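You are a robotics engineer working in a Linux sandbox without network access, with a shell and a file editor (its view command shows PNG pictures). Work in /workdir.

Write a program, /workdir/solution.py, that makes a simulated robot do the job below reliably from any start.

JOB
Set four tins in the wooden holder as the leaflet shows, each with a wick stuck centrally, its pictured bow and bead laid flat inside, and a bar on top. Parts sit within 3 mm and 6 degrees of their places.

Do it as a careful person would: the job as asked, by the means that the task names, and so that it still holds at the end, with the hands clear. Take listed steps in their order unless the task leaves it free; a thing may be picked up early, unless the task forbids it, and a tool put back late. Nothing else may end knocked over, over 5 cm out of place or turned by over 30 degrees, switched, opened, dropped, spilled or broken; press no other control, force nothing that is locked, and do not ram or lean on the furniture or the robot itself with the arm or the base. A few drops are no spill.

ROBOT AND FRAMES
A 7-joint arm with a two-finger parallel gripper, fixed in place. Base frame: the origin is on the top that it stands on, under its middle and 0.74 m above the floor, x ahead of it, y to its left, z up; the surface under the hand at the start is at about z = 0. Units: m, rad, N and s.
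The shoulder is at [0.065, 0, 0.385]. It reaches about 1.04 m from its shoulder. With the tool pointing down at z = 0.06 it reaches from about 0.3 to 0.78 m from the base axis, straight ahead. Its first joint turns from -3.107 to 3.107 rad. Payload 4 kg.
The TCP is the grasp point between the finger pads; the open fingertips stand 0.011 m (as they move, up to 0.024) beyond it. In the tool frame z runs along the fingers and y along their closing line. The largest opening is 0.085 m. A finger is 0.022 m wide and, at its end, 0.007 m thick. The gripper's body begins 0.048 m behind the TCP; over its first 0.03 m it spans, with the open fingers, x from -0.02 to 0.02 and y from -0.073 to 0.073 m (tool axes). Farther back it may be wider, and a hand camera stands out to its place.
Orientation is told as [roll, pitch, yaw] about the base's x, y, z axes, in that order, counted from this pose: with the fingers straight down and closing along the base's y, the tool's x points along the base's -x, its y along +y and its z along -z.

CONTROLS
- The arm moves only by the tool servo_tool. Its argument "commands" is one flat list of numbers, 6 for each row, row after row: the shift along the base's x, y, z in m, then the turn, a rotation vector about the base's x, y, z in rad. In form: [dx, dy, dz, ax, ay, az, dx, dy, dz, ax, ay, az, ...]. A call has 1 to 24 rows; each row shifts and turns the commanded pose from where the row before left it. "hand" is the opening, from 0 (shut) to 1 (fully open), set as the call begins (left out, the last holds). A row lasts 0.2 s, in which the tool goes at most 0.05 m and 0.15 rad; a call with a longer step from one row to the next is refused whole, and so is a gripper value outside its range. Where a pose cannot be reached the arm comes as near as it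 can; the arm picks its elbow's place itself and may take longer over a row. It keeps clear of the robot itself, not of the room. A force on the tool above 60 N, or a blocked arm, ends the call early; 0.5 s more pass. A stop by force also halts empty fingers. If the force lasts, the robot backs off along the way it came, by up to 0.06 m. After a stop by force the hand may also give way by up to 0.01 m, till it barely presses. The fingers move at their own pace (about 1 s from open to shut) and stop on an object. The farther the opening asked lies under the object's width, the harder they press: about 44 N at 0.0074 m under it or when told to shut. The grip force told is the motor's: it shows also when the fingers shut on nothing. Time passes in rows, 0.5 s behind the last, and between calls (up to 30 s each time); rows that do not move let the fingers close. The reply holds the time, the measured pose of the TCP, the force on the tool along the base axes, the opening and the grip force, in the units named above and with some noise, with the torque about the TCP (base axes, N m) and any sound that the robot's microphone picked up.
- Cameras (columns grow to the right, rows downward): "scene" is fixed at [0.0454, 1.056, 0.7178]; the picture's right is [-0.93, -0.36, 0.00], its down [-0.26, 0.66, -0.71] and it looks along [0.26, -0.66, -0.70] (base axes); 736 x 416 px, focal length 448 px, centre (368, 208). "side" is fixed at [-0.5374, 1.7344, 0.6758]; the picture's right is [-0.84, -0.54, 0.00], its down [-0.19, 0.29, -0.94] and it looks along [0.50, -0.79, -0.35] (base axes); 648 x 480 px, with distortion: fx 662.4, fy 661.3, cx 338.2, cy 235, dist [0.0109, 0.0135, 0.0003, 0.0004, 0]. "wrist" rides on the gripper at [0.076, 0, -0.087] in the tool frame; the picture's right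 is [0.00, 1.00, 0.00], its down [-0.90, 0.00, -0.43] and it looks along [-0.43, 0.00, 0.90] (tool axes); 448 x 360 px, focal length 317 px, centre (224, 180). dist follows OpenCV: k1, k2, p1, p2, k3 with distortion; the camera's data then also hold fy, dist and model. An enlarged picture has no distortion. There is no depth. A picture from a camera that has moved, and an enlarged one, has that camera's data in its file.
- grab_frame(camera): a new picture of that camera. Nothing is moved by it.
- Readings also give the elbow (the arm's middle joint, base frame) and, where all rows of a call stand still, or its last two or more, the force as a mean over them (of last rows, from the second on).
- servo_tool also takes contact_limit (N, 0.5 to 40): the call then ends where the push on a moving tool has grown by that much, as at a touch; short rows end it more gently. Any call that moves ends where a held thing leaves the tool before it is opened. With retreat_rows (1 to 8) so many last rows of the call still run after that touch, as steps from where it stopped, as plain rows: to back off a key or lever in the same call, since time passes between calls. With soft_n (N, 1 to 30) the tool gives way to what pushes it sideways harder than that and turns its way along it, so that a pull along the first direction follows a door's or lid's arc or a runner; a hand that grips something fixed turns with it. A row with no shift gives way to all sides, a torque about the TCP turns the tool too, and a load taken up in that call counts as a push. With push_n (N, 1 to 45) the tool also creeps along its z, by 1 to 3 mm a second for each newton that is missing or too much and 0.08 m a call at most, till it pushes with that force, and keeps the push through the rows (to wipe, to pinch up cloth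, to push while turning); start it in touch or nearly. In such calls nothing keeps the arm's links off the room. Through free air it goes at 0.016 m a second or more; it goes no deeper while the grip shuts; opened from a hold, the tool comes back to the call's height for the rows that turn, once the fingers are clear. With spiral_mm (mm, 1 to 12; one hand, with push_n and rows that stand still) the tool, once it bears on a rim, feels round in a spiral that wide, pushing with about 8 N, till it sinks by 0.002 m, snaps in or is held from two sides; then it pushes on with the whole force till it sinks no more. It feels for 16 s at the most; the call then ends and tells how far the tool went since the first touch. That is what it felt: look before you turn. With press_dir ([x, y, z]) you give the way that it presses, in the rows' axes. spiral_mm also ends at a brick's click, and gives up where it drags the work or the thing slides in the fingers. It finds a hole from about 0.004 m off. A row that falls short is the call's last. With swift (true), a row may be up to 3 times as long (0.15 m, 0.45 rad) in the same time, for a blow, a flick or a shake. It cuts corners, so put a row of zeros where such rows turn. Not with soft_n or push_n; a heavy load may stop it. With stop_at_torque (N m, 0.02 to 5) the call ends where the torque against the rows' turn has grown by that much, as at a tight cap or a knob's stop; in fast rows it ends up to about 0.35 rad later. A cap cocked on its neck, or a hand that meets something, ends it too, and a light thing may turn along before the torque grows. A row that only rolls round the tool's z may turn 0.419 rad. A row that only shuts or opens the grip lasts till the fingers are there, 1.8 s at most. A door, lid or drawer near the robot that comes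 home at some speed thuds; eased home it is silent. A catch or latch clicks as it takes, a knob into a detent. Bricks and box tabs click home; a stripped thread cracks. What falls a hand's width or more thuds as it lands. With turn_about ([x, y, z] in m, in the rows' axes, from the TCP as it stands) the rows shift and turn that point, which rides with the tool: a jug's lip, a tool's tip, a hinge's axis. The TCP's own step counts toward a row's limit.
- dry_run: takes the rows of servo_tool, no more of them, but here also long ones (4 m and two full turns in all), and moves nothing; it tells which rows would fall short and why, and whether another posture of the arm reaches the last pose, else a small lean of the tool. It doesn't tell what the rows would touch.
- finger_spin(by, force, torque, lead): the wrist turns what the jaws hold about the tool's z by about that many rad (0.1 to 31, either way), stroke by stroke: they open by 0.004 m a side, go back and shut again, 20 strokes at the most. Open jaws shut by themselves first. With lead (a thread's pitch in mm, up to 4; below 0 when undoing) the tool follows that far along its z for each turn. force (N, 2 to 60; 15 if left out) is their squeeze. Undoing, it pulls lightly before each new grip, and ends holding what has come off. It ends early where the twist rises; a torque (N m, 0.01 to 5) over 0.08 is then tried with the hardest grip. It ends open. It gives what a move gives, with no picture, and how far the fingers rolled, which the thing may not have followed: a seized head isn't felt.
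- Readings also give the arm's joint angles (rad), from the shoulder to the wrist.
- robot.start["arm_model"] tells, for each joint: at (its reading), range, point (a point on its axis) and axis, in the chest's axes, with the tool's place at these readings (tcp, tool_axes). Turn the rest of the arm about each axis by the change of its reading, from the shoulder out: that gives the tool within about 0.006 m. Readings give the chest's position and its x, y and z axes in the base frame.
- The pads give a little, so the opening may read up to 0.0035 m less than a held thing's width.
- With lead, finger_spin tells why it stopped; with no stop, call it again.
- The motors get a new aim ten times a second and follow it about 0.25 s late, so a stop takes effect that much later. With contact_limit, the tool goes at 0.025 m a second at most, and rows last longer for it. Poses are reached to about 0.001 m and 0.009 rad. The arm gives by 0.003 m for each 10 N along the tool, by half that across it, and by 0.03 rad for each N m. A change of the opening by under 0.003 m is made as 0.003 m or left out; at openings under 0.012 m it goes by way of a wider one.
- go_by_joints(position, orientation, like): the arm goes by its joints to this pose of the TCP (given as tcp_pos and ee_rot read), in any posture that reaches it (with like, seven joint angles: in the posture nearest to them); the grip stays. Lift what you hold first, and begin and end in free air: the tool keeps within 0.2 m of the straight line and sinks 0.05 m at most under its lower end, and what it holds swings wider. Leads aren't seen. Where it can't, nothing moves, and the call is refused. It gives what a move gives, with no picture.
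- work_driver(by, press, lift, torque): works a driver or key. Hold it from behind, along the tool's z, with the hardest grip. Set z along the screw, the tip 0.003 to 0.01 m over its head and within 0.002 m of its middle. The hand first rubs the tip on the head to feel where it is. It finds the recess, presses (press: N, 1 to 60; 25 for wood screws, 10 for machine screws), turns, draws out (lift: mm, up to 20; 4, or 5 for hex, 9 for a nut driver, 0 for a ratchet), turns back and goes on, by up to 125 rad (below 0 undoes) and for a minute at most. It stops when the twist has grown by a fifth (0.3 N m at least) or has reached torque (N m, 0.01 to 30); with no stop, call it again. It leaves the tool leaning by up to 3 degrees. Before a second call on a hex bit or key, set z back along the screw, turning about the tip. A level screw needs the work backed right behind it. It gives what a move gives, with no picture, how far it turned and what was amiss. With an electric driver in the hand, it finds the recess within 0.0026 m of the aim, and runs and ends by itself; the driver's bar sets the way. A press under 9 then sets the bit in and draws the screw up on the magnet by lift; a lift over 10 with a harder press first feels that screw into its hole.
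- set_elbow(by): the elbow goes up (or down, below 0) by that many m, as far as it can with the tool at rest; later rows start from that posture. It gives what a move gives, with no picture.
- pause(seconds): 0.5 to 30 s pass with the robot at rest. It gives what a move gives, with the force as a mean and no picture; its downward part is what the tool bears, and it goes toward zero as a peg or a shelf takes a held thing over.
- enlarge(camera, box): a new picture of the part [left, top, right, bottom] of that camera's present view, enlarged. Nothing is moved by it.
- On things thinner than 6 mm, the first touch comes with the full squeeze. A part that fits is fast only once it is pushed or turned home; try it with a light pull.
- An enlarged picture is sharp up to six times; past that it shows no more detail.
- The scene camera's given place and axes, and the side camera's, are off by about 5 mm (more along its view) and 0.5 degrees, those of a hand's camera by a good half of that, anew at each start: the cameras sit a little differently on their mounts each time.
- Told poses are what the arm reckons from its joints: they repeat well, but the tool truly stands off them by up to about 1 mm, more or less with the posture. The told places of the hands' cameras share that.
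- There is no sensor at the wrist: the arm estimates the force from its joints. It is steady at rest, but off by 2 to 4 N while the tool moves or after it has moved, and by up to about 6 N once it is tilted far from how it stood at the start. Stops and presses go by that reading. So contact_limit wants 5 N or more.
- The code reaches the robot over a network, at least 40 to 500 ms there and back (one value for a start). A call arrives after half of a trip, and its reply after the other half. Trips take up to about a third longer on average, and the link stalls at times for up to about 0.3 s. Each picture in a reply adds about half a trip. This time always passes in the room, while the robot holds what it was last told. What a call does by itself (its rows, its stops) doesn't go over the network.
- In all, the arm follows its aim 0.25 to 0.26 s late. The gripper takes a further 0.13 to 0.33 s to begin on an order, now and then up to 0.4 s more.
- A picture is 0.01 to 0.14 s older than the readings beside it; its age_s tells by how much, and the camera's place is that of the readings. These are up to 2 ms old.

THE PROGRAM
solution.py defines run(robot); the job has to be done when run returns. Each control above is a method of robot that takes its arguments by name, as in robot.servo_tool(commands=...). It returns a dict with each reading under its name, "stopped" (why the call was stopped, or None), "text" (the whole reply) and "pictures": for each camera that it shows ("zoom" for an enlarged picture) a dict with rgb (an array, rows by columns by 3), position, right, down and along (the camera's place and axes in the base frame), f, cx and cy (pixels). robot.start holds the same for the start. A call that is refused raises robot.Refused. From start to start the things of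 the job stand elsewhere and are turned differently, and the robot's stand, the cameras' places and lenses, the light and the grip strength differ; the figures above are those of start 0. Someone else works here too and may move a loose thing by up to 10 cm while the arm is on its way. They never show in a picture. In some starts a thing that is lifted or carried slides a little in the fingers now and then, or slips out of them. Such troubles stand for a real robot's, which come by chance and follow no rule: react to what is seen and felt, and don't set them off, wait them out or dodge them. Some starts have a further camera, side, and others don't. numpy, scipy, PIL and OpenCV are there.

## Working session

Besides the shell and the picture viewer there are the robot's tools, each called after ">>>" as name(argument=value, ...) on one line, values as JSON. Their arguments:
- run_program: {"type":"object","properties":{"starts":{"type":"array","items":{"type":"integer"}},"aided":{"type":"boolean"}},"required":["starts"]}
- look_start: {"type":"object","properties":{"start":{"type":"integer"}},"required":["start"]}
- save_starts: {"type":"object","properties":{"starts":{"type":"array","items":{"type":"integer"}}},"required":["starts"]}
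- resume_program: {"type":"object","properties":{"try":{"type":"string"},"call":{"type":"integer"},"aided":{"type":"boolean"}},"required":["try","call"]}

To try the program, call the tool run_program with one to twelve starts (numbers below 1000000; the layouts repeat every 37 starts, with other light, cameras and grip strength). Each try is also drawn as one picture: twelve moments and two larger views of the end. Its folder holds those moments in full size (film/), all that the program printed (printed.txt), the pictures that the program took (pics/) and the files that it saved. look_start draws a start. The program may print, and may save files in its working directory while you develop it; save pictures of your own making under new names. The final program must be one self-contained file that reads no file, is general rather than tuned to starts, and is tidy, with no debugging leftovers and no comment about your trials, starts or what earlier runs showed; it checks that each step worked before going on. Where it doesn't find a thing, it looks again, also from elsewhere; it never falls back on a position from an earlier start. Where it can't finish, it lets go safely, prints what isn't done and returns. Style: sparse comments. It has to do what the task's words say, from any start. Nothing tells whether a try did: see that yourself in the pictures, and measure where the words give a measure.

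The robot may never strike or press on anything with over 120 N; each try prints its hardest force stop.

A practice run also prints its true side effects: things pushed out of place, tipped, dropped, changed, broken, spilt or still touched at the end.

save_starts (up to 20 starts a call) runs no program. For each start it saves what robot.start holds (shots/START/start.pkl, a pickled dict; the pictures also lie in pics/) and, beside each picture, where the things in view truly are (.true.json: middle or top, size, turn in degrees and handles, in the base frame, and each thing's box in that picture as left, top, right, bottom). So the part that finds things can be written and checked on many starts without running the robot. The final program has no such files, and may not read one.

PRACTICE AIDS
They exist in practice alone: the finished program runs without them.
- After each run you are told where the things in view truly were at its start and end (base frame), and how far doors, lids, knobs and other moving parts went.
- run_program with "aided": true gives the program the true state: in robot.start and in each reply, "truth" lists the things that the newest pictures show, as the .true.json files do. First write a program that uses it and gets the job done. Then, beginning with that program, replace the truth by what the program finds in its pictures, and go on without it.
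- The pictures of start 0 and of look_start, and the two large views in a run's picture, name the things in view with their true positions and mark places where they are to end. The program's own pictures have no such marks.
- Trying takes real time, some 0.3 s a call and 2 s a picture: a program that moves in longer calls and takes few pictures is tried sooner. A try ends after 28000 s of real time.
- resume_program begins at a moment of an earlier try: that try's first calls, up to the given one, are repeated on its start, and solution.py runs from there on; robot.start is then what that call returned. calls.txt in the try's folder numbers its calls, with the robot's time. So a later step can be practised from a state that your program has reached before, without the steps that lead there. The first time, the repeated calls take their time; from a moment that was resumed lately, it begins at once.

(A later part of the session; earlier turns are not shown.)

```bash
cd /workdir; cat beads3.py; for r in 094 095 088; do python beads3.py 5.5 $r; done 2>&1 | cut -c1-200; ls exp; cat src/f_grips.py
```

```text
from stats import *
def go(runs,rise):
  for r,t,k,acts,a,b in events(runs):
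    if acts and acts[-1]=='bead' and 'bead' in b and 'bow' in a:
        T=trace(f'runs/{r}/trace.txt'); t=int(t[:-1])
        i=max(j for j,x in enumerate(T) if x['t']<=t and abs(x['cmd'][2]-rise)<0.01)
        L=[l for l in open(f'runs/{r}/log.txt') if l[0].isdigit() and t-70<int(l.split('s')[0])<=t and 'look #' in l]
        tin=np.array(re.search(r'tin \[(.*?)\]',[l for l in L if ' tin [' in l][-1])[1].split(),float)
        m=[l for l in open(f'runs/{r}/log.txt') if 'mount' in l][-1]; g=re.search(r'mount \[(.*?)\] \[(.*?)\] (\S+)',m)
        lev=float(g[1].split()[6]); o=np.array(g[2].split(),float); y=np.radians(float(g[3])); R=np.array([[np.cos(y),np.sin(y)],[-np.sin(y),np.cos(y)]])
        j=i-1
        while T[j-1]['gap']>0.0150: j-=1
        pre=T[j-1]; post=T[i-1]
        rel=R@(pre['p'][:2]-o[:2])-tin[:2]
        C=open(f'runs/{r}/calls.txt').read().split('\n'); tm={int(re.findall(r'\d+',c)[0]):float(re.findall(r'\d+\.\d+',c)[0]) for c in C if re.findall(r'\d+\.\d+',c) and c.strip()[0].isdigit()}; dur=[round(tm[T[q]['n']]-tm[T[q]['n']-1],1) for q in (j,j+1,i+1)]
        f=lambda v:'(%4.1f,%4.1f)'%tuple(v[:2])
        print(r[-2:],t,k,dur[0],'tip',round(pre['p'][2]-lev-24.5-8,1),'rel',f(rel),'gaps',*[round(T[q]['gap']*1000,1) for q in range(j-1,i+3)],'mv',f(R@(post['p']-pre['p'])[:2]),f(R@(T[i]['p']-post['p'])[:2]),'dtin',f(b['tin']-a['tin']),'dbow',f(b['bow']-b['tin']-a['bow']+a['tin']),'bead',f(b['bead']-b['tin']),'TIP' if b['bead'][3]>9 else '')
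if __name__=='__main__': go(sys.argv[2:],float(sys.argv[1]))
14 1642 0 1.2 tip 8.7 rel (-5.4, 0.7) gaps 14.0 17.9 17.9 17.9 14.0 14.0 mv ( 0.1, 0.1) ( 0.6,-0.4) dtin (-0.1, 0.2) dbow ( 0.0, 0.2) bead (-13.7, 0.5) 
14 1686 1 1.2 tip 9.1 rel (-5.5, 1.0) gaps 12.9 16.8 16.8 16.8 12.9 12.9 mv ( 0.2,-0.1) ( 0.1, 0.3) dtin ( 0.3,-0.2) dbow ( 0.7,-0.5) bead (-14.1,-0.2) 
14 2463 1 1.2 tip 9.6 rel (-5.6,-0.3) gaps 13.7 17.5 17.5 17.5 13.7 13.7 mv (-0.0,-0.1) ( 1.0,-0.1) dtin (-0.3,-0.6) dbow (-0.1,-0.0) bead (-15.8,-1.9) TIP
14 2605 1 1.2 tip 9.0 rel (-5.8, 0.5) gaps 13.3 17.2 17.2 17.2 13.3 13.3 mv (-0.4, 0.5) ( 0.6,-0.5) dtin ( 0.0, 0.2) dbow (-0.2, 0.0) bead (-14.1, 0.1) 
14 2645 2 1.1 tip 9.4 rel (-5.7, 0.9) gaps 13.7 17.5 17.5 17.5 13.7 13.7 mv ( 0.1,-0.1) ( 0.0, 0.0) dtin ( 0.0,-0.1) dbow ( 0.0, 0.0) bead (-14.1,-0.5) 
14 2683 3 1.5 tip 8.7 rel (-6.0, 0.9) gaps 13.3 17.2 17.2 17.2 13.3 13.3 mv ( 0.1,-0.0) ( 0.3,-0.2) dtin ( 0.2, 0.7) dbow ( 0.5, 0.9) bead (-13.7, 0.0) 
14 2966 3 1.2 tip 9.4 rel (-6.0, 0.8) gaps 13.7 17.5 17.5 17.5 13.7 13.7 mv (-0.0,-0.2) ( 0.7, 0.4) dtin ( 0.1, 0.2) dbow (-0.0,-0.0) bead (-14.3, 0.2) 
16 2037 0 1.8 tip 9.1 rel (-4.5, 0.4) gaps 13.7 17.1 17.1 17.1 13.3 13.3 mv ( 0.1,-0.1) (-0.2,-0.1) dtin (-0.1, 0.3) dbow ( 0.0,-0.1) bead (-14.4, 0.2) 
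16 2147 1 1.6 tip 9.1 rel (-5.7, 0.3) gaps 13.3 17.1 17.1 17.1 13.3 13.3 mv ( 0.3, 0.1) ( 1.0,-0.3) dtin (-0.0, 0.0) dbow ( 0.8, 0.7) bead (-14.5,-0.0) 
16 2264 1 1.8 tip 9.4 rel (-4.7, 0.4) gaps 13.7 17.5 17.5 17.5 13.7 13.7 mv (-0.6, 0.1) ( 0.6, 0.4) dtin ( 0.0, 0.2) dbow ( 0.2, 0.6) bead (-16.0, 0.5) TIP
16 2540 1 2.0 tip 9.8 rel (-5.5, 0.6) gaps 13.3 17.1 17.1 17.1 13.3 13.3 mv ( 0.1,-0.1) ( 0.6,-0.6) dtin (-0.0, 0.9) dbow ( 0.4, 0.4) bead (-15.8,-2.1) TIP
16 3071 1 1.7 tip 9.3 rel (-4.8, 1.1) gaps 14.1 17.5 17.5 17.5 13.7 13.7 mv ( 0.1,-0.1) ( 0.7,-0.1) dtin (-0.1, 0.0) dbow (-0.1,-0.3) bead (-14.2, 1.2) 
16 3137 2 1.9 tip 9.5 rel (-5.5,-0.4) gaps 14.1 17.5 17.5 17.5 13.7 13.7 mv ( 0.1, 0.1) ( 1.1, 0.5) dtin ( 0.2, 0.1) dbow (-0.0,-0.1) bead (-14.2, 0.2) 
16 3263 2 1.9 tip 9.0 rel (-3.6,-0.0) gaps 13.7 17.5 17.5 17.5 13.7 13.7 mv (-0.2, 0.1) ( 0.4, 0.2) dtin (-0.2,-0.2) dbow ( 0.3,-0.5) bead (-15.8, 3.9) TIP
16 3732 2 1.6 tip 8.9 rel (-4.5, 0.1) gaps 13.7 17.5 17.5 17.5 13.7 13.7 mv ( 0.0,-0.1) ( 0.0, 0.0) dtin (-0.0, 0.0) dbow (-0.0, 0.0) bead (-13.9, 0.2) 
16 3838 3 1.6 tip 9.3 rel (-5.8, 0.1) gaps 13.7 17.5 17.5 17.5 13.7 13.7 mv ( 0.1,-0.1) (-0.1,-0.2) dtin ( 0.1, 0.0) dbow (-0.0,-0.0) bead (-14.3, 0.1) 
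18 1474 0 1.2 tip 9.2 rel (-7.1, 0.6) gaps 13.6 17.6 17.6 17.6 14.4 14.4 mv ( 0.0, 0.0) ( 0.3,-0.2) dtin (-0.1, 0.1) dbow ( 0.0, 0.0) bead (-14.7, 0.2) 
18 2473 0 1.2 tip 8.9 rel (-6.3, 1.2) gaps 13.6 17.6 17.6 17.6 13.6 13.6 mv ( 0.2, 0.0) ( 0.6,-1.0) dtin (-0.1,-0.1) dbow ( 0.0,-0.0) bead (-13.1,-0.7) 
18 2715 1 1.4 tip 8.9 rel (-6.4, 0.4) gaps 12.8 16.8 16.8 16.8 12.8 12.8 mv ( 0.1, 0.2) ( 1.1, 0.6) dtin ( 0.0, 0.1) dbow ( 0.1, 0.5) bead (-14.7, 0.6) 
18 2821 1 1.5 tip 9.2 rel (-6.1,-0.3) gaps 13.6 17.2 17.2 17.2 13.2 13.2 mv ( 0.1, 0.1) ( 0.0, 0.0) dtin ( 0.3, 0.1) dbow ( 0.3,-0.3) bead (-13.7,-0.2) 
18 2862 2 1.6 tip 8.4 rel (-5.9, 0.1) gaps 14.0 16.0 19.2 19.2 15.2 15.2 mv ( 0.2, 0.1) ( 0.9, 0.6) dtin (-0.8,-0.2) dbow (-0.1, 0.2) bead (-15.9,-1.1) TIP
18 2984 2 1.6 tip 10.0 rel (-6.8, 0.0) gaps 13.2 17.2 17.2 17.6 14.4 14.4 mv ( 0.4,-0.2) ( 0.4,-0.2) dtin (-0.1, 0.0) dbow ( 0.2,-0.8) bead (-15.9,-2.0) TIP
18 3393 2 1.6 tip 9.3 rel (-5.2, 0.5) gaps 13.6 17.6 17.6 17.6 13.6 13.6 mv ( 0.1, 0.0) ( 0.6,-0.4) dtin (-0.4, 0.4) dbow ( 0.1, 0.1) bead (-13.4, 0.1) 
18 3436 3 1.5 tip 9.3 rel (-5.7, 1.3) gaps 13.2 17.2 17.2 17.2 13.2 13.2 mv ( 0.1, 0.1) ( 0.2,-0.2) dtin (-0.3, 0.6) dbow ( 0.3,-0.5) bead (-15.8, 1.9) TIP
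18 3654 3 1.2 tip 9.3 rel (-6.7, 1.0) gaps 14.0 17.6 17.6 17.6 13.6 13.6 mv ( 0.0,-0.1) ( 0.7, 0.7) dtin ( 0.2, 0.2) dbow ( 0.1, 0.2) bead (-15.2, 4.4) TIP
18 3784 3 1.2 tip 8.8 rel (-6.7, 1.4) gaps 13.6 17.6 17.6 17.6 13.6 13.6 mv ( 0.1,-0.1) ( 0.9, 0.1) dtin (-0.1, 0.6) dbow ( 0.1, 0.8) bead (-13.6, 0.5) 
t1 1729 0 1.8 tip 10.0 rel (-4.9, 0.7) gaps 12.9 16.8 16.8 16.8 12.9 12.9 mv ( 0.2,-0.2) ( 0.2,-0.4) dtin ( 0.1,-0.0) dbow ( 0.0,-0.0) bead (-14.2,-0.4) 
14 1015 0 1.2 tip 8.7 rel (-7.3, 0.1) gaps 13.3 17.2 17.2 17.2 14.0 14.0 mv ( 0.1, 0.2) ( 1.0, 0.3) dtin (-0.0,-0.1) dbow ( 0.1, 0.6) bead (-15.0,-0.2) 
14 1060 1 1.2 tip 10.1 rel (-5.8, 0.1) gaps 12.9 16.8 16.8 16.8 12.9 12.9 mv (-0.1,-0.1) ( 0.7,-0.5) dtin (-0.2,-0.2) dbow ( 1.0,-0.1) bead (-14.3, 0.6) 
14 1095 2 1.3 tip 9.0 rel (-5.7, 0.3) gaps 12.9 16.8 16.8 16.8 12.9 12.9 mv ( 0.1, 0.1) ( 0.8, 0.5) dtin (-0.3, 0.5) dbow ( 0.3, 0.4) bead (-13.7,-0.5) 
14 1139 3 1.0 tip 10.1 rel (-5.8, 0.8) gaps 12.5 16.4 16.4 16.4 12.5 12.5 mv ( 0.1,-0.1) ( 0.0,-0.3) dtin ( 0.1, 0.0) dbow ( 1.4,-0.3) bead (-14.2, 0.4) 
14 1325 3 1.5 tip 9.0 rel (-6.2, 0.7) gaps 12.9 16.8 16.8 16.8 12.9 12.9 mv ( 0.1, 0.0) ( 0.0,-0.9) dtin ( 0.1,-0.0) dbow ( 0.1, 0.1) bead (-13.6, 0.2) 
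16 1172 0 1.5 tip 9.9 rel (-4.5, 0.5) gaps 12.5 16.3 16.3 16.3 12.5 12.5 mv ( 0.1, 0.1) ( 0.5,-0.5) dtin ( 0.1,-0.1) dbow ( 0.0,-0.0) bead (-14.3, 1.0) 
16 1280 1 1.6 tip 9.6 rel (-4.8, 0.2) gaps 13.7 17.1 17.1 17.1 13.3 13.3 mv ( 0.1, 0.1) ( 0.7,-0.1) dtin ( 0.3,-0.1) dbow ( 0.6,-0.5) bead (-13.9, 1.6) 
16 1437 1 1.8 tip 9.3 rel (-4.7, 0.4) gaps 13.7 17.1 17.1 17.1 13.3 13.3 mv ( 0.1, 0.0) (-0.2, 0.4) dtin ( 0.2, 0.1) dbow ( 0.4, 0.4) bead (-15.3, 4.7) TIP
16 1754 1 1.6 tip 9.6 rel (-5.0,-0.1) gaps 13.7 17.5 17.5 17.5 13.7 13.7 mv ( 0.1,-0.1) ( 0.9,-0.1) dtin ( 0.2, 0.1) dbow (-0.1, 0.0) bead (-14.6, 0.6) 
16 1803 2 1.5 tip 9.5 rel (-5.0,-1.0) gaps 13.3 17.1 17.1 17.1 13.3 13.3 mv (-0.0, 0.1) (-0.4, 0.1) dtin (-0.4,-0.7) dbow ( 0.3, 0.1) bead (-13.6, 1.5) 
16 1935 3 1.6 tip 9.3 rel (-5.8,-0.1) gaps 13.3 17.1 17.1 17.1 13.3 13.3 mv ( 0.1, 0.1) ( 1.1, 0.1) dtin (-0.2,-0.3) dbow ( 1.4, 0.1) bead (-14.7, 0.9) 
16 2063 3 1.5 tip 9.1 rel (-4.2, 1.0) gaps 13.3 16.7 16.7 16.7 12.9 12.9 mv ( 0.0, 0.0) ( 0.2, 0.1) dtin ( 0.1,-0.0) dbow (-0.0, 0.0) bead (-13.6, 1.7) 
18 1110 0 1.3 tip 8.6 rel (-6.7, 0.3) gaps 12.8 16.8 16.8 16.8 12.8 12.8 mv ( 0.5, 0.3) ( 0.8,-0.6) dtin ( 0.1,-0.1) dbow ( 0.1,-0.0) bead (-14.2, 1.3) 
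18 1146 1 1.2 tip 9.1 rel (-5.7, 0.6) gaps 12.8 16.4 16.4 16.8 13.6 13.6 mv ( 0.0, 0.0) ( 0.8,-0.5) dtin (-0.0, 0.0) dbow (-0.0,-0.0) bead (-14.4,-0.1) 
18 1184 2 1.5 tip 10.3 rel (-6.3, 0.1) gaps 12.8 16.8 16.8 16.8 13.6 13.6 mv ( 0.6,-0.9) ( 0.1, 0.4) dtin (-0.7, 0.1) dbow ( 0.2,-0.1) bead (-15.5,-3.7) TIP
18 1320 2 1.6 tip 8.8 rel (-6.6, 0.5) gaps 12.8 16.8 16.8 16.8 12.8 12.8 mv ( 0.1, 0.0) (-0.2,-0.1) dtin (-0.5,-0.0) dbow ( 0.6,-0.3) bead (-15.8,-2.5) TIP
18 1494 2 1.2 tip 9.2 rel (-6.1, 0.0) gaps 13.2 16.8 16.8 16.8 12.8 12.8 mv ( 0.3, 0.0) ( 0.3, 0.0) dtin ( 0.4, 0.2) dbow ( 0.1, 0.1) bead (-14.7,-0.5) 
18 1531 3 1.2 tip 9.9 rel (-6.6,-0.3) gaps 13.2 16.8 16.8 16.8 12.8 12.8 mv (-0.1,-0.0) ( 0.6, 0.3) dtin ( 0.1, 0.1) dbow ( 0.1, 0.1) bead (-14.3, 0.3) 
t4 943 0 1.2 tip 9.4 rel (-5.0,-0.7) gaps 13.3 17.1 17.1 17.1 13.3 13.3 mv ( 0.2, 0.0) ( 0.2, 0.1) dtin (-0.1,-0.1) dbow (-0.0, 0.0) bead (-13.8, 0.1) 
t4 982 1 1.5 tip 9.7 rel (-5.3, 0.2) gaps 13.3 17.1 17.1 17.1 13.3 13.3 mv ( 0.0, 0.0) ( 0.9,-0.1) dtin (-0.6,-0.2) dbow ( 0.8, 0.9) bead (-15.7, 2.6) TIP
t4 1293 1 1.2 tip 9.7 rel (-5.5,-0.0) gaps 12.9 16.7 16.7 16.7 12.9 12.9 mv ( 0.3, 0.0) ( 0.9,-0.9) dtin ( 0.7,-0.2) dbow ( 0.1, 0.1) bead (-15.1, 0.7) 
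t4 1328 2 1.2 tip 9.2 rel (-5.5,-0.2) gaps 13.3 17.1 17.1 17.1 13.3 13.3 mv ( 0.2, 0.1) ( 0.2, 0.0) dtin ( 0.1, 0.0) dbow ( 0.3, 0.4) bead (-13.5,-0.4) 
t4 1362 3 1.5 tip 9.6 rel (-4.8,-0.9) gaps 13.3 17.1 17.1 17.1 13.3 13.3 mv ( 0.0, 0.0) ( 0.6, 0.5) dtin (-0.5,-0.3) dbow ( 0.2, 0.5) bead (-15.9,-2.9) TIP
t4 1497 3 1.2 tip 9.8 rel (-5.0,-0.6) gaps 13.3 17.1 17.1 17.1 13.3 13.3 mv (-0.2,-0.5) ( 0.6, 0.6) dtin ( 0.1, 0.0) dbow ( 0.0,-0.0) bead (-14.8,-0.5) 
t1 2543 0 1.5 tip 9.0 rel (-5.7,-0.1) gaps 13.6 17.7 17.7 17.7 14.5 14.5 mv ( 0.1,-0.0) ( 0.4, 0.8) dtin (-0.2, 0.1) dbow (-0.1, 0.1) bead (-13.7,-0.4) 
t1 2587 1 1.8 tip 9.2 rel (-4.9, 0.3) gaps 13.1 17.3 17.3 17.3 13.1 13.1 mv ( 0.0, 0.0) ( 0.2,-0.6) dtin (-0.3, 0.1) dbow (-0.0,-0.1) bead (-15.8, 3.6) TIP
t1 2999 1 1.5 tip 9.2 rel (-5.6, 0.8) gaps 14.0 17.7 17.7 17.7 13.6 13.6 mv ( 0.0, 0.0) ( 1.0,-0.5) dtin (-0.0, 0.1) dbow (-0.0,-0.0) bead (-14.1, 0.5) 
t1 3048 2 1.8 tip 8.8 rel (-5.9,-0.6) gaps 13.6 17.7 17.7 17.3 13.1 13.1 mv ( 0.0, 0.0) ( 1.2, 0.2) dtin (-0.4,-0.7) dbow ( 0.2,-0.1) bead (-14.3,-1.1) 
t1 3100 3 1.7 tip 9.5 rel (-5.9, 0.7) gaps 13.6 17.7 17.7 17.7 14.5 14.5 mv (-0.1,-0.5) ( 0.9,-0.6) dtin (-0.8, 0.3) dbow ( 0.1,-0.1) bead (-14.4, 0.0) 
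14 1460 0 1.2 tip 9.2 rel (-5.4,-0.2) gaps 13.7 17.2 17.2 17.2 13.3 13.3 mv ( 0.0, 0.1) ( 1.1, 0.7) dtin ( 0.0,-0.1) dbow ( 0.5, 0.2) bead (-13.6,-0.7) 
14 1645 0 1.2 tip 9.3 rel (-4.1, 0.6) gaps 13.7 17.2 17.2 17.2 13.3 13.3 mv ( 0.0, 0.0) ( 0.7, 0.7) dtin ( 0.0, 0.0) dbow ( 0.0,-0.0) bead (-14.4, 0.9) 
14 1683 1 1.2 tip 9.4 rel (-5.4,-0.1) gaps 13.3 17.2 17.2 17.2 13.3 13.3 mv ( 0.1,-0.0) ( 0.0, 0.1) dtin ( 0.2,-0.3) dbow ( 0.3,-0.1) bead (-13.7,-0.0) 
14 1724 2 1.2 tip 9.5 rel (-6.7, 0.4) gaps 13.7 17.5 17.5 17.5 13.7 13.7 mv (-0.1, 0.0) ( 0.7,-0.8) dtin (-0.0, 0.1) dbow ( 0.1, 0.3) bead (-14.5, 0.4) 
14 1768 3 1.2 tip 9.1 rel (-5.5,-0.3) gaps 12.9 17.2 17.2 17.2 14.0 14.0 mv ( 0.1, 0.1) ( 0.6, 0.9) dtin ( 0.0, 0.0) dbow ( 0.0, 0.0) bead (-13.7,-0.1) 
16 1972 0 1.5 tip 8.9 rel (-4.1,-0.4) gaps 13.7 17.5 17.5 17.5 13.7 13.7 mv (-0.1,-0.1) ( 0.1, 0.3) dtin (-0.0, 0.0) dbow (-0.0,-0.0) bead (-14.6, 0.4) 
16 2087 1 1.6 tip 9.3 rel (-5.1,-0.2) gaps 13.7 17.5 17.5 17.5 13.7 13.7 mv (-0.1, 0.2) ( 0.7,-0.1) dtin (-0.0,-0.0) dbow ( 0.6, 0.4) bead (-14.3, 0.7) 
16 2160 2 1.6 tip 8.9 rel (-6.0, 0.1) gaps 13.3 17.1 17.1 17.1 13.3 13.3 mv ( 0.0, 0.0) ( 1.1, 0.4) dtin (-0.2, 0.6) dbow ( 0.2, 0.5) bead (-15.2, 0.6) 
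16 2284 3 1.5 tip 9.3 rel (-5.9, 0.8) gaps 13.3 17.1 17.1 17.1 13.3 13.3 mv ( 0.1,-0.1) ( 0.0, 0.0) dtin (-0.5, 0.1) dbow ( 0.1,-0.1) bead (-15.6, 1.5) 
16 2449 3 1.6 tip 8.8 rel (-4.1,-0.3) gaps 13.7 17.5 17.5 17.5 13.7 13.7 mv ( 0.0, 0.0) (-0.0, 0.1) dtin ( 0.0, 0.0) dbow ( 0.7, 0.6) bead (-14.1, 0.5) 
16 2792 2 1.7 tip 9.6 rel (-3.7, 0.5) gaps 12.9 17.1 17.1 17.1 12.9 13.3 mv (-0.1, 0.1) ( 0.1,-0.1) dtin ( 0.3, 0.1) dbow (-0.0,-0.1) bead (-13.8, 0.8) 
16 3319 2 1.7 tip 8.9 rel (-3.9, 0.9) gaps 12.9 16.7 16.7 16.7 12.9 12.9 mv (-0.1,-0.1) ( 0.1,-0.1) dtin (-0.0, 0.2) dbow (-0.2,-0.1) bead (-14.9, 1.6) 
16 3701 2 1.6 tip 9.9 rel (-4.1, 1.2) gaps 14.1 17.5 17.5 17.5 13.7 13.7 mv ( 0.1,-0.1) ( 0.4,-0.8) dtin ( 0.1, 0.8) dbow ( 0.1, 0.2) bead (-15.2, 1.5) TIP
16 3858 2 1.6 tip 8.8 rel (-3.7, 0.9) gaps 13.7 17.5 17.5 17.5 13.7 13.7 mv (-0.4,-0.2) ( 0.1,-0.4) dtin ( 0.3,-0.0) dbow (-0.4,-0.2) bead (-14.5, 0.8) 
16 4293 2 1.7 tip 9.8 rel (-5.4, 0.4) gaps 14.1 17.5 17.5 17.5 13.7 13.7 mv ( 0.0, 0.0) ( 0.1,-0.1) dtin ( 0.1, 0.6) dbow (-0.1,-0.0) bead (-15.3, 0.7) 
16 4483 2 1.6 tip 9.0 rel (-4.8, 0.1) gaps 13.7 17.1 17.1 17.1 13.3 13.3 mv (-0.1,-0.1) ( 0.2, 0.1) dtin ( 0.2, 0.2) dbow ( 0.2, 0.4) bead (-14.8, 0.7) 
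19 1206 0 1.6 tip 8.8 rel (-5.7, 0.6) gaps 13.6 17.7 17.7 17.7 14.5 14.5 mv ( 0.2,-0.0) ( 0.7,-0.0) dtin (-0.5, 0.1) dbow ( 0.4,-0.3) bead (-15.8,-3.5) TIP
19 1372 0 1.5 tip 9.4 rel (-7.0, 1.9) gaps 13.3 17.1 17.1 17.1 13.3 13.3 mv ( 0.0, 0.0) ( 0.1,-0.5) dtin (-0.2, 0.8) dbow (-0.0, 0.6) bead (-13.4, 0.2) 
19 1507 1 1.3 tip 9.0 rel (-5.1, 0.7) gaps 13.6 17.1 17.1 17.1 13.3 13.3 mv ( 0.3,-0.1) ( 0.2,-0.1) dtin ( 0.0,-0.1) dbow ( 0.0, 0.0) bead (-13.5, 0.1) 
19 1547 2 1.2 tip 9.1 rel (-5.4, 1.3) gaps 13.3 17.1 17.1 17.1 13.3 13.3 mv ( 0.0, 0.0) ( 0.7, 0.3) dtin ( 0.0, 0.1) dbow ( 0.1, 0.2) bead (-13.6, 0.4) 
19 1603 3 1.4 tip 9.1 rel (-4.3,-0.4) gaps 13.3 17.1 17.1 17.1 13.3 13.3 mv (-0.4,-0.3) ( 0.2, 0.1) dtin (-0.1,-0.5) dbow ( 0.8,-0.5) bead (-14.3,-0.1) 
19 1901 3 1.3 tip 9.7 rel (-3.9, 0.2) gaps 13.9 17.7 17.7 17.7 13.6 13.6 mv ( 0.0, 0.0) ( 0.4, 0.2) dtin ( 0.2,-0.1) dbow (-0.0, 0.0) bead (-16.0,-0.2) TIP
19 2258 3 1.7 tip 9.6 rel (-4.9, 1.4) gaps 13.3 17.1 17.1 17.1 13.3 13.3 mv ( 0.2,-0.1) ( 0.2, 0.1) dtin ( 0.2, 0.5) dbow ( 0.4, 0.6) bead (-14.7, 0.8) 
19 2910 3 1.3 tip 9.9 rel (-4.9, 1.3) gaps 13.6 17.7 17.7 17.7 14.5 14.5 mv ( 0.1,-0.0) ( 0.5,-0.0) dtin ( 0.1, 0.0) dbow ( 0.0, 0.0) bead (-15.9,-0.2) 
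19 3231 3 1.2 tip 8.9 rel (-4.2, 0.6) gaps 13.9 17.7 17.7 17.7 13.6 13.6 mv ( 0.0, 0.0) ( 1.0,-0.7) dtin (-0.0,-0.1) dbow (-0.0,-0.0) bead (-15.2, 0.6) 
19 3578 3 1.3 tip 9.2 rel (-4.1, 1.7) gaps 13.3 17.1 17.1 16.8 12.8 12.8 mv ( 0.1,-0.2) ( 1.0,-0.4) dtin ( 0.7, 0.7) dbow ( 0.0, 0.1) bead (-13.4,-0.4) 
19 4219 3 1.3 tip 9.8 rel (-6.4, 1.1) gaps 12.8 16.8 16.8 16.8 12.8 12.8 mv ( 0.1, 0.1) ( 1.0, 0.6) dtin ( 0.0,-0.1) dbow ( 0.0, 0.0) bead (-14.0,-0.1) 
t2 1293 0 1.8 tip 9.3 rel (-5.3, 0.2) gaps 13.3 17.3 17.3 17.3 13.9 13.9 mv (-0.7,-0.8) ( 0.8, 0.3) dtin (-0.5,-0.8) dbow (-0.0, 0.0) bead (-15.1,-0.4) 
t2 1358 1 1.6 tip 8.9 rel (-6.5, 0.1) gaps 13.3 17.3 17.3 17.3 13.3 13.3 mv (-0.6, 0.8) ( 0.5,-0.1) dtin ( 0.2, 0.4) dbow ( 0.3,-0.1) bead (-16.1, 1.2) 
t2 1488 1 1.5 tip 9.2 rel (-5.3, 0.1) gaps 13.9 17.7 17.7 17.7 13.6 13.6 mv (-0.1,-0.1) ( 0.4, 0.6) dtin ( 0.0, 0.0) dbow ( 0.6,-0.3) bead (-14.1, 0.1) 
t2 1532 2 1.8 tip 9.4 rel (-6.0, 0.3) gaps 13.9 17.7 17.7 17.7 15.0 14.3 mv ( 0.0, 0.0) ( 0.6, 0.1) dtin (-0.1, 0.2) dbow (-0.0,-0.1) bead (-14.3,-0.1) 
t2 1576 3 1.4 tip 9.2 rel (-4.9, 0.3) gaps 13.3 17.3 17.3 17.3 13.3 13.3 mv ( 0.0, 0.0) (-0.1,-0.1) dtin (-0.1,-0.1) dbow (-0.0, 0.0) bead (-14.0,-0.1) 
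b1.py
b2.py
bead.py
bead2.py
bead3.py
bead4.py
bias.py
bond.py
cont.py
d1.py
dev.py
drag.py
fine.py
flip.py
gl.py
leaf.py
lobes.py
lobes2.py
push.py
r1.py
r2.py
roll.py
spy.py
stick.py
survey.py
swing.py
swing2.py
swing3.py
swing4.py
tell.py
touch.py
turn.py
v.py
w2.py
w3.py
w4.py
w5.py
watch.py
wk.py
x1.py
x2.py
x3.py
x4.py
# ---------------------------------------------------------------- ways to take a part

KNOT_X = 0.0013


@dataclass
class Grip:
    pose: Pose
    wide: float  # the opening on the way in and out
    width: float  # the opening on the part
    squeeze: float  # the opening asked
    cost: float
    direct: bool = False  # whether the part can go to its place in this grip
    rights: bool = False  # whether the part is to be turned upright, or rolled over, in this grip
    doubt: float = 0.0  # how far the width may be off

    @property
    def hover(self):
        return self.pose.backed(0.065)


def pad_on(point, axes, gap, across=0.0, back=0.0):
    """The pose that brings a spot between the pads, `back` from their tips, to a point."""
    return Pose(point - axes @ np.array([across, 0, tip_reach(gap) - back]), axes)


def pitched(side, degrees, roll=0):
    """Tool axes leaning about the closing line, above 0 away from the camera, and then sideways by `roll`."""
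    return tool_axes(side, np.radians(degrees), side + np.pi) @ turn([np.radians(roll), 0, 0])


def low_corner(degrees):
    return -PAD_HALF * np.clip(degrees / 25, -1, 1)


def tips_at(pose, gaps, z):
    return pose.moved((z - min(lowest(pose, finger_boxes(gap)) for gap in gaps)) * UP)


def carried(pose, part, foot, yaw):
    """The pose that keeps the hand's hold on a part when that is at another place."""
    spin = turn((yaw - part.yaw) * UP)
    return Pose(foot + spin @ (pose.p - part.foot), spin @ pose.axes)


def laid(part, foot, yaw):
    """A part as it rests on the bare bench; a lying wick slopes down from its tab."""
    if part.lying:
        return replace(part, foot=at_height(foot, TAB_R), yaw=yaw, axis=np.cos(0.12) * unit(yaw) - np.sin(0.12) * UP)
    return replace(part, foot=at_height(foot, 0.0), yaw=yaw, axis=UP.copy())


def rolling_way(part):
    """Where the top of a bow or a bar goes when that is rolled about its length."""
    return part.yaw + np.pi / 2 * (part.kind == "bar")


def righting(part):
    """The turn that stands a wick up or levels a bar, or that rolls a bow or a bar on to its next side."""
    if part.leaning:
        return Rotation.align_vectors([UP], [part.axis])[0].as_matrix()
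    return turn(np.radians(83) * np.cross(UP, unit(rolling_way(part))))


def rolling_grips(part, point, wide, width):
    """Grips by the two ends, with the hand leaning against the way of the roll."""
    for lean in (47, -36):
        axes = pitched(rolling_way(part) + np.pi * (lean < 0), lean)
        pose = pad_on(point, axes, width, low_corner(lean) * (part.kind == "bow"))
        yield Grip(tips_at(pose, (wide, width), part.foot[2] + 0.0007), wide, width, width - 0.004, -1.5, rights=True)


def tin_grips(tin, world):
    """A tin that is to be tipped out is taken with the hand leaning the other way."""
    for side, lean in itertools.product(all_round(), (0, 10, -10, 20, -20, 30, -30, 38, 45) if tin.flat else (-38, -32, -26)):
        pose = pad_on(tin.foot + (TIN_H - 0.0005) * UP, pitched(side, lean), 0.057, back=0.0115)
        for wide in (0.072, 0.066):
            cost = abs(lean) / 30 if tin.flat else (38 + lean) / 10
            yield Grip(pose, wide, 0.0572, 0.054, cost + (wide < 0.07) * 0.5, direct=tin.flat and abs(lean) <= 30)


def wick_grips(wick, world):
    if not wick.lying:
        for side, lean in itertools.product(all_round(), (0, 10, -10, 20, -20, 30, -30)):
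            pose = pad_on(wick.foot + 0.042 * wick.axis, pitched(side, lean), 0.0023, back=0.01)
            yield Grip(pose, 0.018, 0.0023, 0.0, abs(lean) / 30, direct=lean == 0 and not wick.leaning)
        return
    if wick.foot[2] < TAB_R + 0.0015 and world.floor(wick.foot + WICK_H * wick.axis) == 0 and wick.axis[2] < -0.08:
        for flip, lean, cost in ((np.pi, 52, -0.9), (np.pi, 49, -0.5), (0, -44, -1.0), (0, -40, -0.6)):
            pose = pad_on(wick.foot + 0.034 * wick.axis, pitched(wick.yaw + flip, lean), 0.0023, low_corner(lean))
            yield Grip(tips_at(pose, [0.0023], 0.0), 0.016, 0.0023, 0.0, cost, rights=True)
    for flip, lean, roll in itertools.product((0, np.pi), (0, 15, -15, 30, -30), (0, 12, -12)):
        axes, cost = pitched(wick.yaw + flip, lean, roll), abs(lean) / 30 + abs(roll) / 10
        for spot, wide in itertools.product((0.02, 0.025, 0.03, 0.036, 0.044), (0.009,) if roll else (0.014, 0.009)):
            point = wick.foot + spot * wick.axis
            floor = world.floor(point)
            free = point[2] - floor - 0.0025 * bool(roll)
            if free > 0.002 or not roll:
                pose = tips_at(pad_on(point, axes, 0.0023, low_corner(lean)), [wide if roll else 0.0023], floor + max(0.0, free - 0.003))
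                yield Grip(pose, wide, 0.0023, 0.0, 1.5 + cost + abs(spot - 0.025) * 30 + (wide < 0.01) * 0.4
                           + 3 * ramp(free, 0.003, 0.002))  # the pads ride up on a stem that lies flat
        for across in (0.0, 0.007, -0.007):
            pose = pad_on(wick.foot + 0.0008 * wick.axis, axes, 2 * TAB_R, across, back=0.004)
            under = max(world.floor(point) for point in pose.out(corners((-PAD_HALF, -0.018, 0.02), (PAD_HALF, 0.018, 0.02))))
            pose = pose.backed(max(0.0, under + 0.0005 - lowest(pose, finger_boxes(0.021))) / -axes[2, 2])
            if pose.into(wick.foot)[2] < tip_reach(2 * TAB_R):
                yield Grip(pose, 0.021, 0.0146, 0.012, 2.6 + cost + 30 * abs(across))


def bow_grips(bow, world):
    """The pads take the tips of the loops with their very edge, so that they fit into the tin."""
    if not bow.flat:
        yield from rolling_grips(bow, bow.frame.out([KNOT_X, 0]), 0.032, 0.0229)
    for flip, lean in itertools.product((0, 1), (0, 8, -8, 16, -16, 24, -24)):
        side = bow.yaw + flip * np.pi
        edge = (1 - 2 * flip) if lean == 0 else -np.sign(lean)
        outward = edge * (1 - 2 * flip)
        corner = bow.frame.out([KNOT_X + outward * (0.0007 if lean == 0 else 0.003), 0], bow.foot[2] + 0.002)
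        yield Grip(pad_on(corner, pitched(side, lean), 0.0229, edge * PAD_HALF), 0.032, 0.0229, 0.019,
                   abs(lean) / 30, direct=bow.flat and lean == 0)


def bead_grips(bead, world):
    """The pads take the bead with a corner, and so high that it hardly falls when they open above the bow.

    In a tin they straddle the wick, and a slight lean keeps them off the bow.
    """
    tin, width = world.tin_at(bead.foot), 0.0136
    if tin:
        for aside, flip in itertools.product((0, 0.15, -0.15, 0.3, -0.3), (0, 1)):
            inward = heading(tin.foot - bead.foot) + aside
            corner = bead.middle - 0.0003 * UP - 0.0022 * unit(inward)
            pose = pad_on(corner, pitched(inward + flip * np.pi, 4 - 8 * flip), width, (2 * flip - 1) * PAD_HALF)
            yield Grip(pose, 0.0172, width, 0.011, 2 * abs(aside) + 0.3 * flip)
        return
    for side, (lean, edge) in itertools.product(all_round(), ((0, -1), (0, 1), (16, -1), (-16, 1), (26, -1), (-26, 1))):
        beyond, below = (0.003, 0.0025) if lean else (0.0025, -0.0009)
        corner = bead.middle - below * UP + edge * beyond * unit(side)
        yield Grip(pad_on(corner, pitched(side, lean), width, edge * PAD_HALF), 0.022, width if lean else 0.0131, 0.0105,
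                   abs(lean) / 30 + 0.3 * (edge > 0), direct=not lean)


def bar_grips(bar, world):
    if bar.leaning:
        spin = righting(bar).T
        for grip in bar_grips(replace(bar, axis=UP), world):
            if not grip.rights and grip.width < 0.02:
                yield replace(grip, pose=Pose(bar.foot + spin @ (grip.pose.p - bar.foot), spin @ grip.pose.axes), rights=True)
        return
    if not bar.flat and not world.on_holder(bar.foot):
        yield from rolling_grips(bar, bar.foot, FULL_GAP, 0.076)
    wide, width, doubt = (0.026, 0.014, 0.0) if bar.flat else (0.029, 0.0115, 0.0045)
    for flip, lean, roll in itertools.product((0, np.pi), (0, 10, -10, 20, -20, 30, -30, 38, 44), (0, 12, -12)):
        z = bar.foot[2] + (0.0015 if lean or roll else 0.004)
        side = bar.yaw + flip
        axes = pitched(side, lean, roll)
        for shift in (0, 0.015, -0.015, 0.028, -0.028, 0.036, -0.036):
            pose = pad_on(bar.foot + 0.004 * UP + shift * unit(side), axes, width, low_corner(lean))
            yield Grip(tips_at(pose, (wide, width), z), wide, width, width - doubt - 0.003, abs(lean) / 30 + abs(roll) / 8 + (shift / 0.028) ** 2,
                       direct=bar.flat and abs(lean) <= 10 and not roll and not shift, doubt=doubt)
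        side = bar.yaw + flip + np.pi / 2
        for shift in () if roll else (0, 0.005, -0.005):
            pose = pad_on(bar.foot + 0.004 * UP + shift * unit(side), pitched(side, lean), 0.076, 0.7 * low_corner(lean))
            yield Grip(tips_at(pose, (FULL_GAP, 0.076), z), FULL_GAP, 0.076, 0.073, abs(lean) / 30 + abs(shift) * 20 + 0.5)


def hooking_poses(part):
    """Poses with the lowest end of the shut fingers at the foot of a part, each with a cost."""
    tips = lattice((-PAD_HALF, -0.0075, tip_reach(0.0)), (PAD_HALF, 0.0075, tip_reach(0.0)), 0.004)
    for side, (lean, toward) in itertools.product(all_round(12), [(0, 0), *itertools.product((18, 34, 50), all_round(16))]):
        axes = tool_axes(side, np.radians(lean), toward)
        ends = tips @ axes.T
        for along in {"bar": (0.0, 0.025, -0.025), "wick": (0.012 * part.lying,)}.get(part.kind, (0.0,)):
            pose = Pose(part.foot + along * unit(part.yaw) - ends[ends[:, 2] < ends[:, 2].min() + 0.004].mean(0), axes)
            if within_reach(pose):
                yield strain(pose) + lean / 50 + 40 * abs(along), pose


GRIPS = {"tin": tin_grips, "wick": wick_grips, "bow": bow_grips, "bead": bead_grips, "bar": bar_grips}


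def strain(pose):
    """How near a pose takes the arm to its stops, or to rolling its forearm over."""
    _, below, beside = wrist_bend(pose)
    return (0.5 * (pose.twist / 2.75) ** 4 + 0.3 * ramp(np.hypot(*pose.wrist[:2]), 0.28, 0.25)
            + 0.8 * ramp(abs(beside) - 0.7 * max(below, 0), 0.03, 0.25))


def risk(room):
    return 1.5 * ramp(room, 0.007, 0.0) + (4 - 1000 * room if room < 0 else 0)
```

```bash
cd /workdir; for f in bead bead2 bead3 bead4; do echo "== $f $(date -r exp/$f.py +%H:%M)"; grep -nE "for |release|open_to|log\(" exp/$f.py | cut -c1-170 | head -8; done; grep -lE " (D|R|B) .*(drop|fall|h=)" runs/0[0-6]*/log.txt | head; grep -n "def sees_through" -A22 src/d_find.py
```

```text
== bead 19:38
5:        arm.open_to(0.06); job.travel(pose); arm.rest(1)
7:        for p in job.contents(k):
9:            log('TOP',p.kind,job.holder.into(s.foot)*1000,round(np.degrees(wrap(s.yaw-job.holder.yaw)),1),round(s.score,2),job.true(p))
10:    for k,out in enumerate((0.009,0.0105,0.0115,0.0125)):
20:        log('AIM',out,np.append(job.world.holder.into(foot),foot[2])*1000,'miss',(arm.pose.p-goal.p)*1000)
21:        arm.open_to(0.0245); arm.rest(1); log('gap',arm.gap)
25:    for k,(out,gap) in enumerate(((0.0132,0.018),(0.0132,0.018),(0.0132,0.0185),(0.0132,0.019))):
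35:        log('AIM',np.append(job.world.holder.into(foot),foot[2])*1000,'miss',(arm.pose.p-goal.p)*1000)
== bead2 04:40
14:        log('W down',t,Frame(np.zeros(3),job.holder.yaw).into(z)*1000,round(z[2]*1000,2),'tin',a,b,tr(foot))
15:        for i in range(3):
16:            job.release(0.004); log('W open',round(arm.gap*1000,1),'tin',tin_now(k),tr(foot))
18:            arm.open_to(0.011); arm.rest(2); arm.shift(0.003*UP); arm.shift(-0.003*UP,0.001)
23:    for k in range(4):
25:        for _ in range(5):
== bead3 04:53
2:    for k in range(4):
4:        for _ in range(7):
8:                log('W trouble',t)
== bead4 05:27
6:    arm.open_to(0.0); p=pad_on(bead.foot+0.03*unit(side+1.57),tool_axes(side),0.0)
8:    z0=arm.pose.p[2]-p.p[2]; log('W bench',z0*1000); arm.shift(0.04*UP)
11:    for i in range(42):
16:            arm.open_to(0.022); job.travel(pose().backed(0.03)); job.update(bead,job.look_at(bead)); t0=job.true(bead)
18:            arm.open_to(ask); arm.rest(2); g=arm.gap
21:            job.release(by); g2=arm.gap
25:            log('W trial',V[i%len(V)],'ez %.1f drop %.1f gaps %.1f %.1f %.1f'%(e*1000,d*1000,g*1000,g1*1000,g2*1000),'tilts',t0.split()[-1],t1.split()[-1],tilt,'moved'
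27:            log('W trouble',t); tilt=99; job.look_again(); bead=job.loose('bead',0)[0]
624:def sees_through(view, bead):
625-    """Whether the grey floor shows through a bead's hole; a gleam is grey as well, but brighter."""
626-    grid = Grid(Frame(bead.foot), 0.005, 0.00025)
627-    rgb, radius = view.sample(grid.points(bead.middle[2])) + 10, np.linalg.norm(grid.local, axis=-1)
628-    body, middle = np.median(rgb[radius > 0.002], axis=0), rgb[radius < 0.0008]
629-    strong, weak = body.argmax(), body.argmin()
630-    dull = np.log(middle[:, strong] / middle[:, weak]) < 0.35 * np.log(body[strong] / body[weak])
631-    return (dull & (middle[:, strong] < 1.6 * body[strong])).sum() >= 3
632-
633-
634-
635-def fit_bore(sights):
636-    """The direction of a bead's hole, from (view, middle) pairs; straight down if it stands on its head.
637-
638-    The hole's wall shows through the glass as two straight edges, less so from the underside, whose mouth is sharp.
639-    """
640-    tilts = lattice((-1.6, -1.6, 0), (1.6, 1.6, 0), 0.04)
641-    spins = Rotation.from_rotvec(tilts[np.linalg.norm(tilts, axis=1) < np.pi / 2]).as_matrix()
642-    axes, wall, mouth = spins[:, None, :, 2], 0.0, 0.0
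643-    rim, round_rim = (curve @ spins.transpose(0, 2, 1) for curve in loop(ring(BORE_R + 0.0001, BEAD_MID - 0.0002, 20)))
644-    for view, middle in sights:
645-        scale, sight = view.scale(middle), normal(middle - view.position)
646-        tone = cv2.GaussianBlur(view.tone, (0, 0), 0.00012 * scale)
```

```bash
cd /workdir; cat exp/bead4.py; grep -l "W trial" runs/*/log.txt; grep -h "W trial" runs/*/log.txt | sed 's/W trial //; s/gaps.*tilts//' | cut -c1-90 | awk '{k=$2" "$3" "$4" "$5; n[k]++; } END{for(k in n) print k,n[k]}' | head -20;  grep -h "W trial" runs/*/log.txt | head -3
```

```text
def experiment(job, log):
    arm=job.arm; W=job.world
    bead=job.loose('bead',0)[0]
    job.take([bead],None); job.park()
    side=min(all_round(),key=lambda s:strain(Pose(bead.foot,tool_axes(s)))+0.1*abs(Pose(bead.foot,tool_axes(s)).twist))
    arm.open_to(0.0); p=pad_on(bead.foot+0.03*unit(side+1.57),tool_axes(side),0.0)
    job.travel(p.moved(0.03*UP)); job.approach(p,-UP,0.004); job.feel(-0.008*UP)
    z0=arm.pose.p[2]-p.p[2]; log('W bench',z0*1000); arm.shift(0.04*UP)
    V=[(1.5,3.4,4,11),(0.3,2.0,4,11),(-1.2,0.3,4,11),(1.5,3.4,8,11),(1.5,3.4,4,13.2),(0.3,1.0,4,11)]
    tilt=0
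    for i in range(42):
        below,drop,by,ask=np.array(V[i%len(V)])/1000
        try:
            if tilt>5: bead.flat=False; job.stand_up(bead)
            def pose(): return pad_on(bead.foot+(BEAD_MID-below+z0)*UP-0.0025*unit(side),tool_axes(side),0.0148,-PAD_HALF)
            arm.open_to(0.022); job.travel(pose().backed(0.03)); job.update(bead,job.look_at(bead)); t0=job.true(bead)
            job.approach(pose(),-UP,0.0); low=arm.pose; e=(low.p-pose().p)[2]
            arm.open_to(ask); arm.rest(2); g=arm.gap
            arm.shift(0.03*UP,0.01); arm.rest(10); job.close_up(bead.middle+0.03*UP,0.03); t1=job.true(replace(bead)); g1=arm.gap
            job.approach(low.moved(drop*UP),-UP,0.0); d=(arm.pose.p-low.p)[2]
            job.release(by); g2=arm.gap
            arm.shift(0.012*UP,0.003); arm.shift(0.018*UP)
            was=bead.foot; seen=job.look_at(bead); t2=job.true(seen); tilt=int(t2.split()[-1])
            if seen.score>0.5: job.update(bead,seen)
            log('W trial',V[i%len(V)],'ez %.1f drop %.1f gaps %.1f %.1f %.1f'%(e*1000,d*1000,g*1000,g1*1000,g2*1000),'tilts',t0.split()[-1],t1.split()[-1],tilt,'moved',Frame(was,side).into(seen.foot)*1000)
        except Trouble as t:
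            log('W trouble',t); tilt=99; job.look_again(); bead=job.loose('bead',0)[0]
runs/081_start17/log.txt
(1.5, 3.4, 8, 11) 7
(0.3, 2.0, 4, 11) 7
(0.3, 1.0, 4, 11) 7
(1.5, 3.4, 4, 13.2) 7
(-1.2, 0.3, 4, 11) 7
(1.5, 3.4, 4, 11) 7
1454s W trial (1.5, 3.4, 4, 11) ez 0.2 drop 3.5 gaps 14.5 14.5 18.3 tilts 0 2 38 moved [0.66 3.35]
1539s W trial (0.3, 2.0, 4, 11) ez -0.0 drop 2.0 gaps 13.6 13.6 17.7 tilts 0 1 0 moved [-1.02  0.51]
1562s W trial (-1.2, 0.3, 4, 11) ez 0.2 drop -0.1 gaps 12.5 12.5 16.5 tilts 0 3 0 moved [0.02 1.29]
```

```bash
cd /workdir; grep -h "W trial" runs/081*/log.txt | sed 's/^[0-9]*s W trial //; s/gaps.*tilts//' | sort | tr -s ' ' | awk '{k=$1$2$3$4; $1=$2=$3=$4=""; s[k]=s[k]" |"$0} END{for(k in s) print k,s[k]}' | sed 's/ez [-0-9.]* drop/d/g; s/moved//g' | tr -s ' '
```

```text
(0.3,2.0,4,11) | d 1.4 0 1 0 [0.77 0.47] | d 1.7 0 6 0 [ 0.62 -0.12] | d 2.0 0 1 0 [-1.02 0.51] | d 2.1 1 3 0 [0. 0.23] | d 2.5 0 1 0 [0.17 0.72] | d 1.9 0 0 0 [0.23 1.16] | d 2.1 0 0 0 [0.56 0.47]
(-1.2,0.3,4,11) | d -0.1 0 7 0 [0.31 2.17] | d 0.1 0 1 0 [-0.21 0.82] | d 0.4 0 1 0 [0.56 1.09] | d 0.6 0 1 0 [-0.05 0.58] | d 0.6 0 0 0 [0.85 0.29] | d -0.1 0 3 0 [0.02 1.29] | d 0.1 0 1 0 [0.27 1.32]
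(0.3,1.0,4,11) | d 0.8 0 4 0 [-0.01 1.17] | d 1.2 0 3 0 [-0.1 0.4] | d 0.5 0 2 0 [0.19 0.4 ] | d 1.2 0 0 0 [-0.48 0.94] | d 0.7 0 2 0 [-0.64 0.67] | d 1.4 0 3 0 [0.02 1.25] | d 0.7 0 3 0 [0.15 1.01]
(1.5,3.4,4,11) | d 3.1 0 1 38 [0.12 3.02] | d 3.5 0 5 38 [ 0.54 -0.72] | d 3.2 0 2 0 [-0.36 0.89] | d 3.5 0 2 38 [0.66 3.35] | d 3.7 0 1 38 [ 0.51 -2. ] | d 3.3 0 2 0 [-1.08 1.14] | d 3.7 0 0 1 [-0.13 1.34]
(1.5,3.4,4,13.2) | d 3.4 0 1 38 [ 3.2 -3.53] | d 3.4 0 1 73 [0.26 4.42] | d 3.1 0 3 38 [-1.88 -1.4 ] | d 3.8 0 2 38 [-2.93 -2.75] | d 3.9 0 3 106 [-7.43 -9.12] | d 3.6 0 3 38 [-0.04 5.87] | d 3.7 0 1 71 [ 0.47 -4.21]
(1.5,3.4,8,11) | d 3.2 0 2 32 [-2.22 1.93] | d 3.9 0 5 34 [-2.43 -0.17] | d 3.0 0 0 33 [-1.59 -0.5 ] | d 3.2 0 5 38 [-0.07 -0.6 ] | d 3.2 0 2 73 [ 9.3 -1.61] | d 3.4 0 1 38 [-0.06 -3.88] | d 3.2 0 3 85 [0.04 0.31]
```

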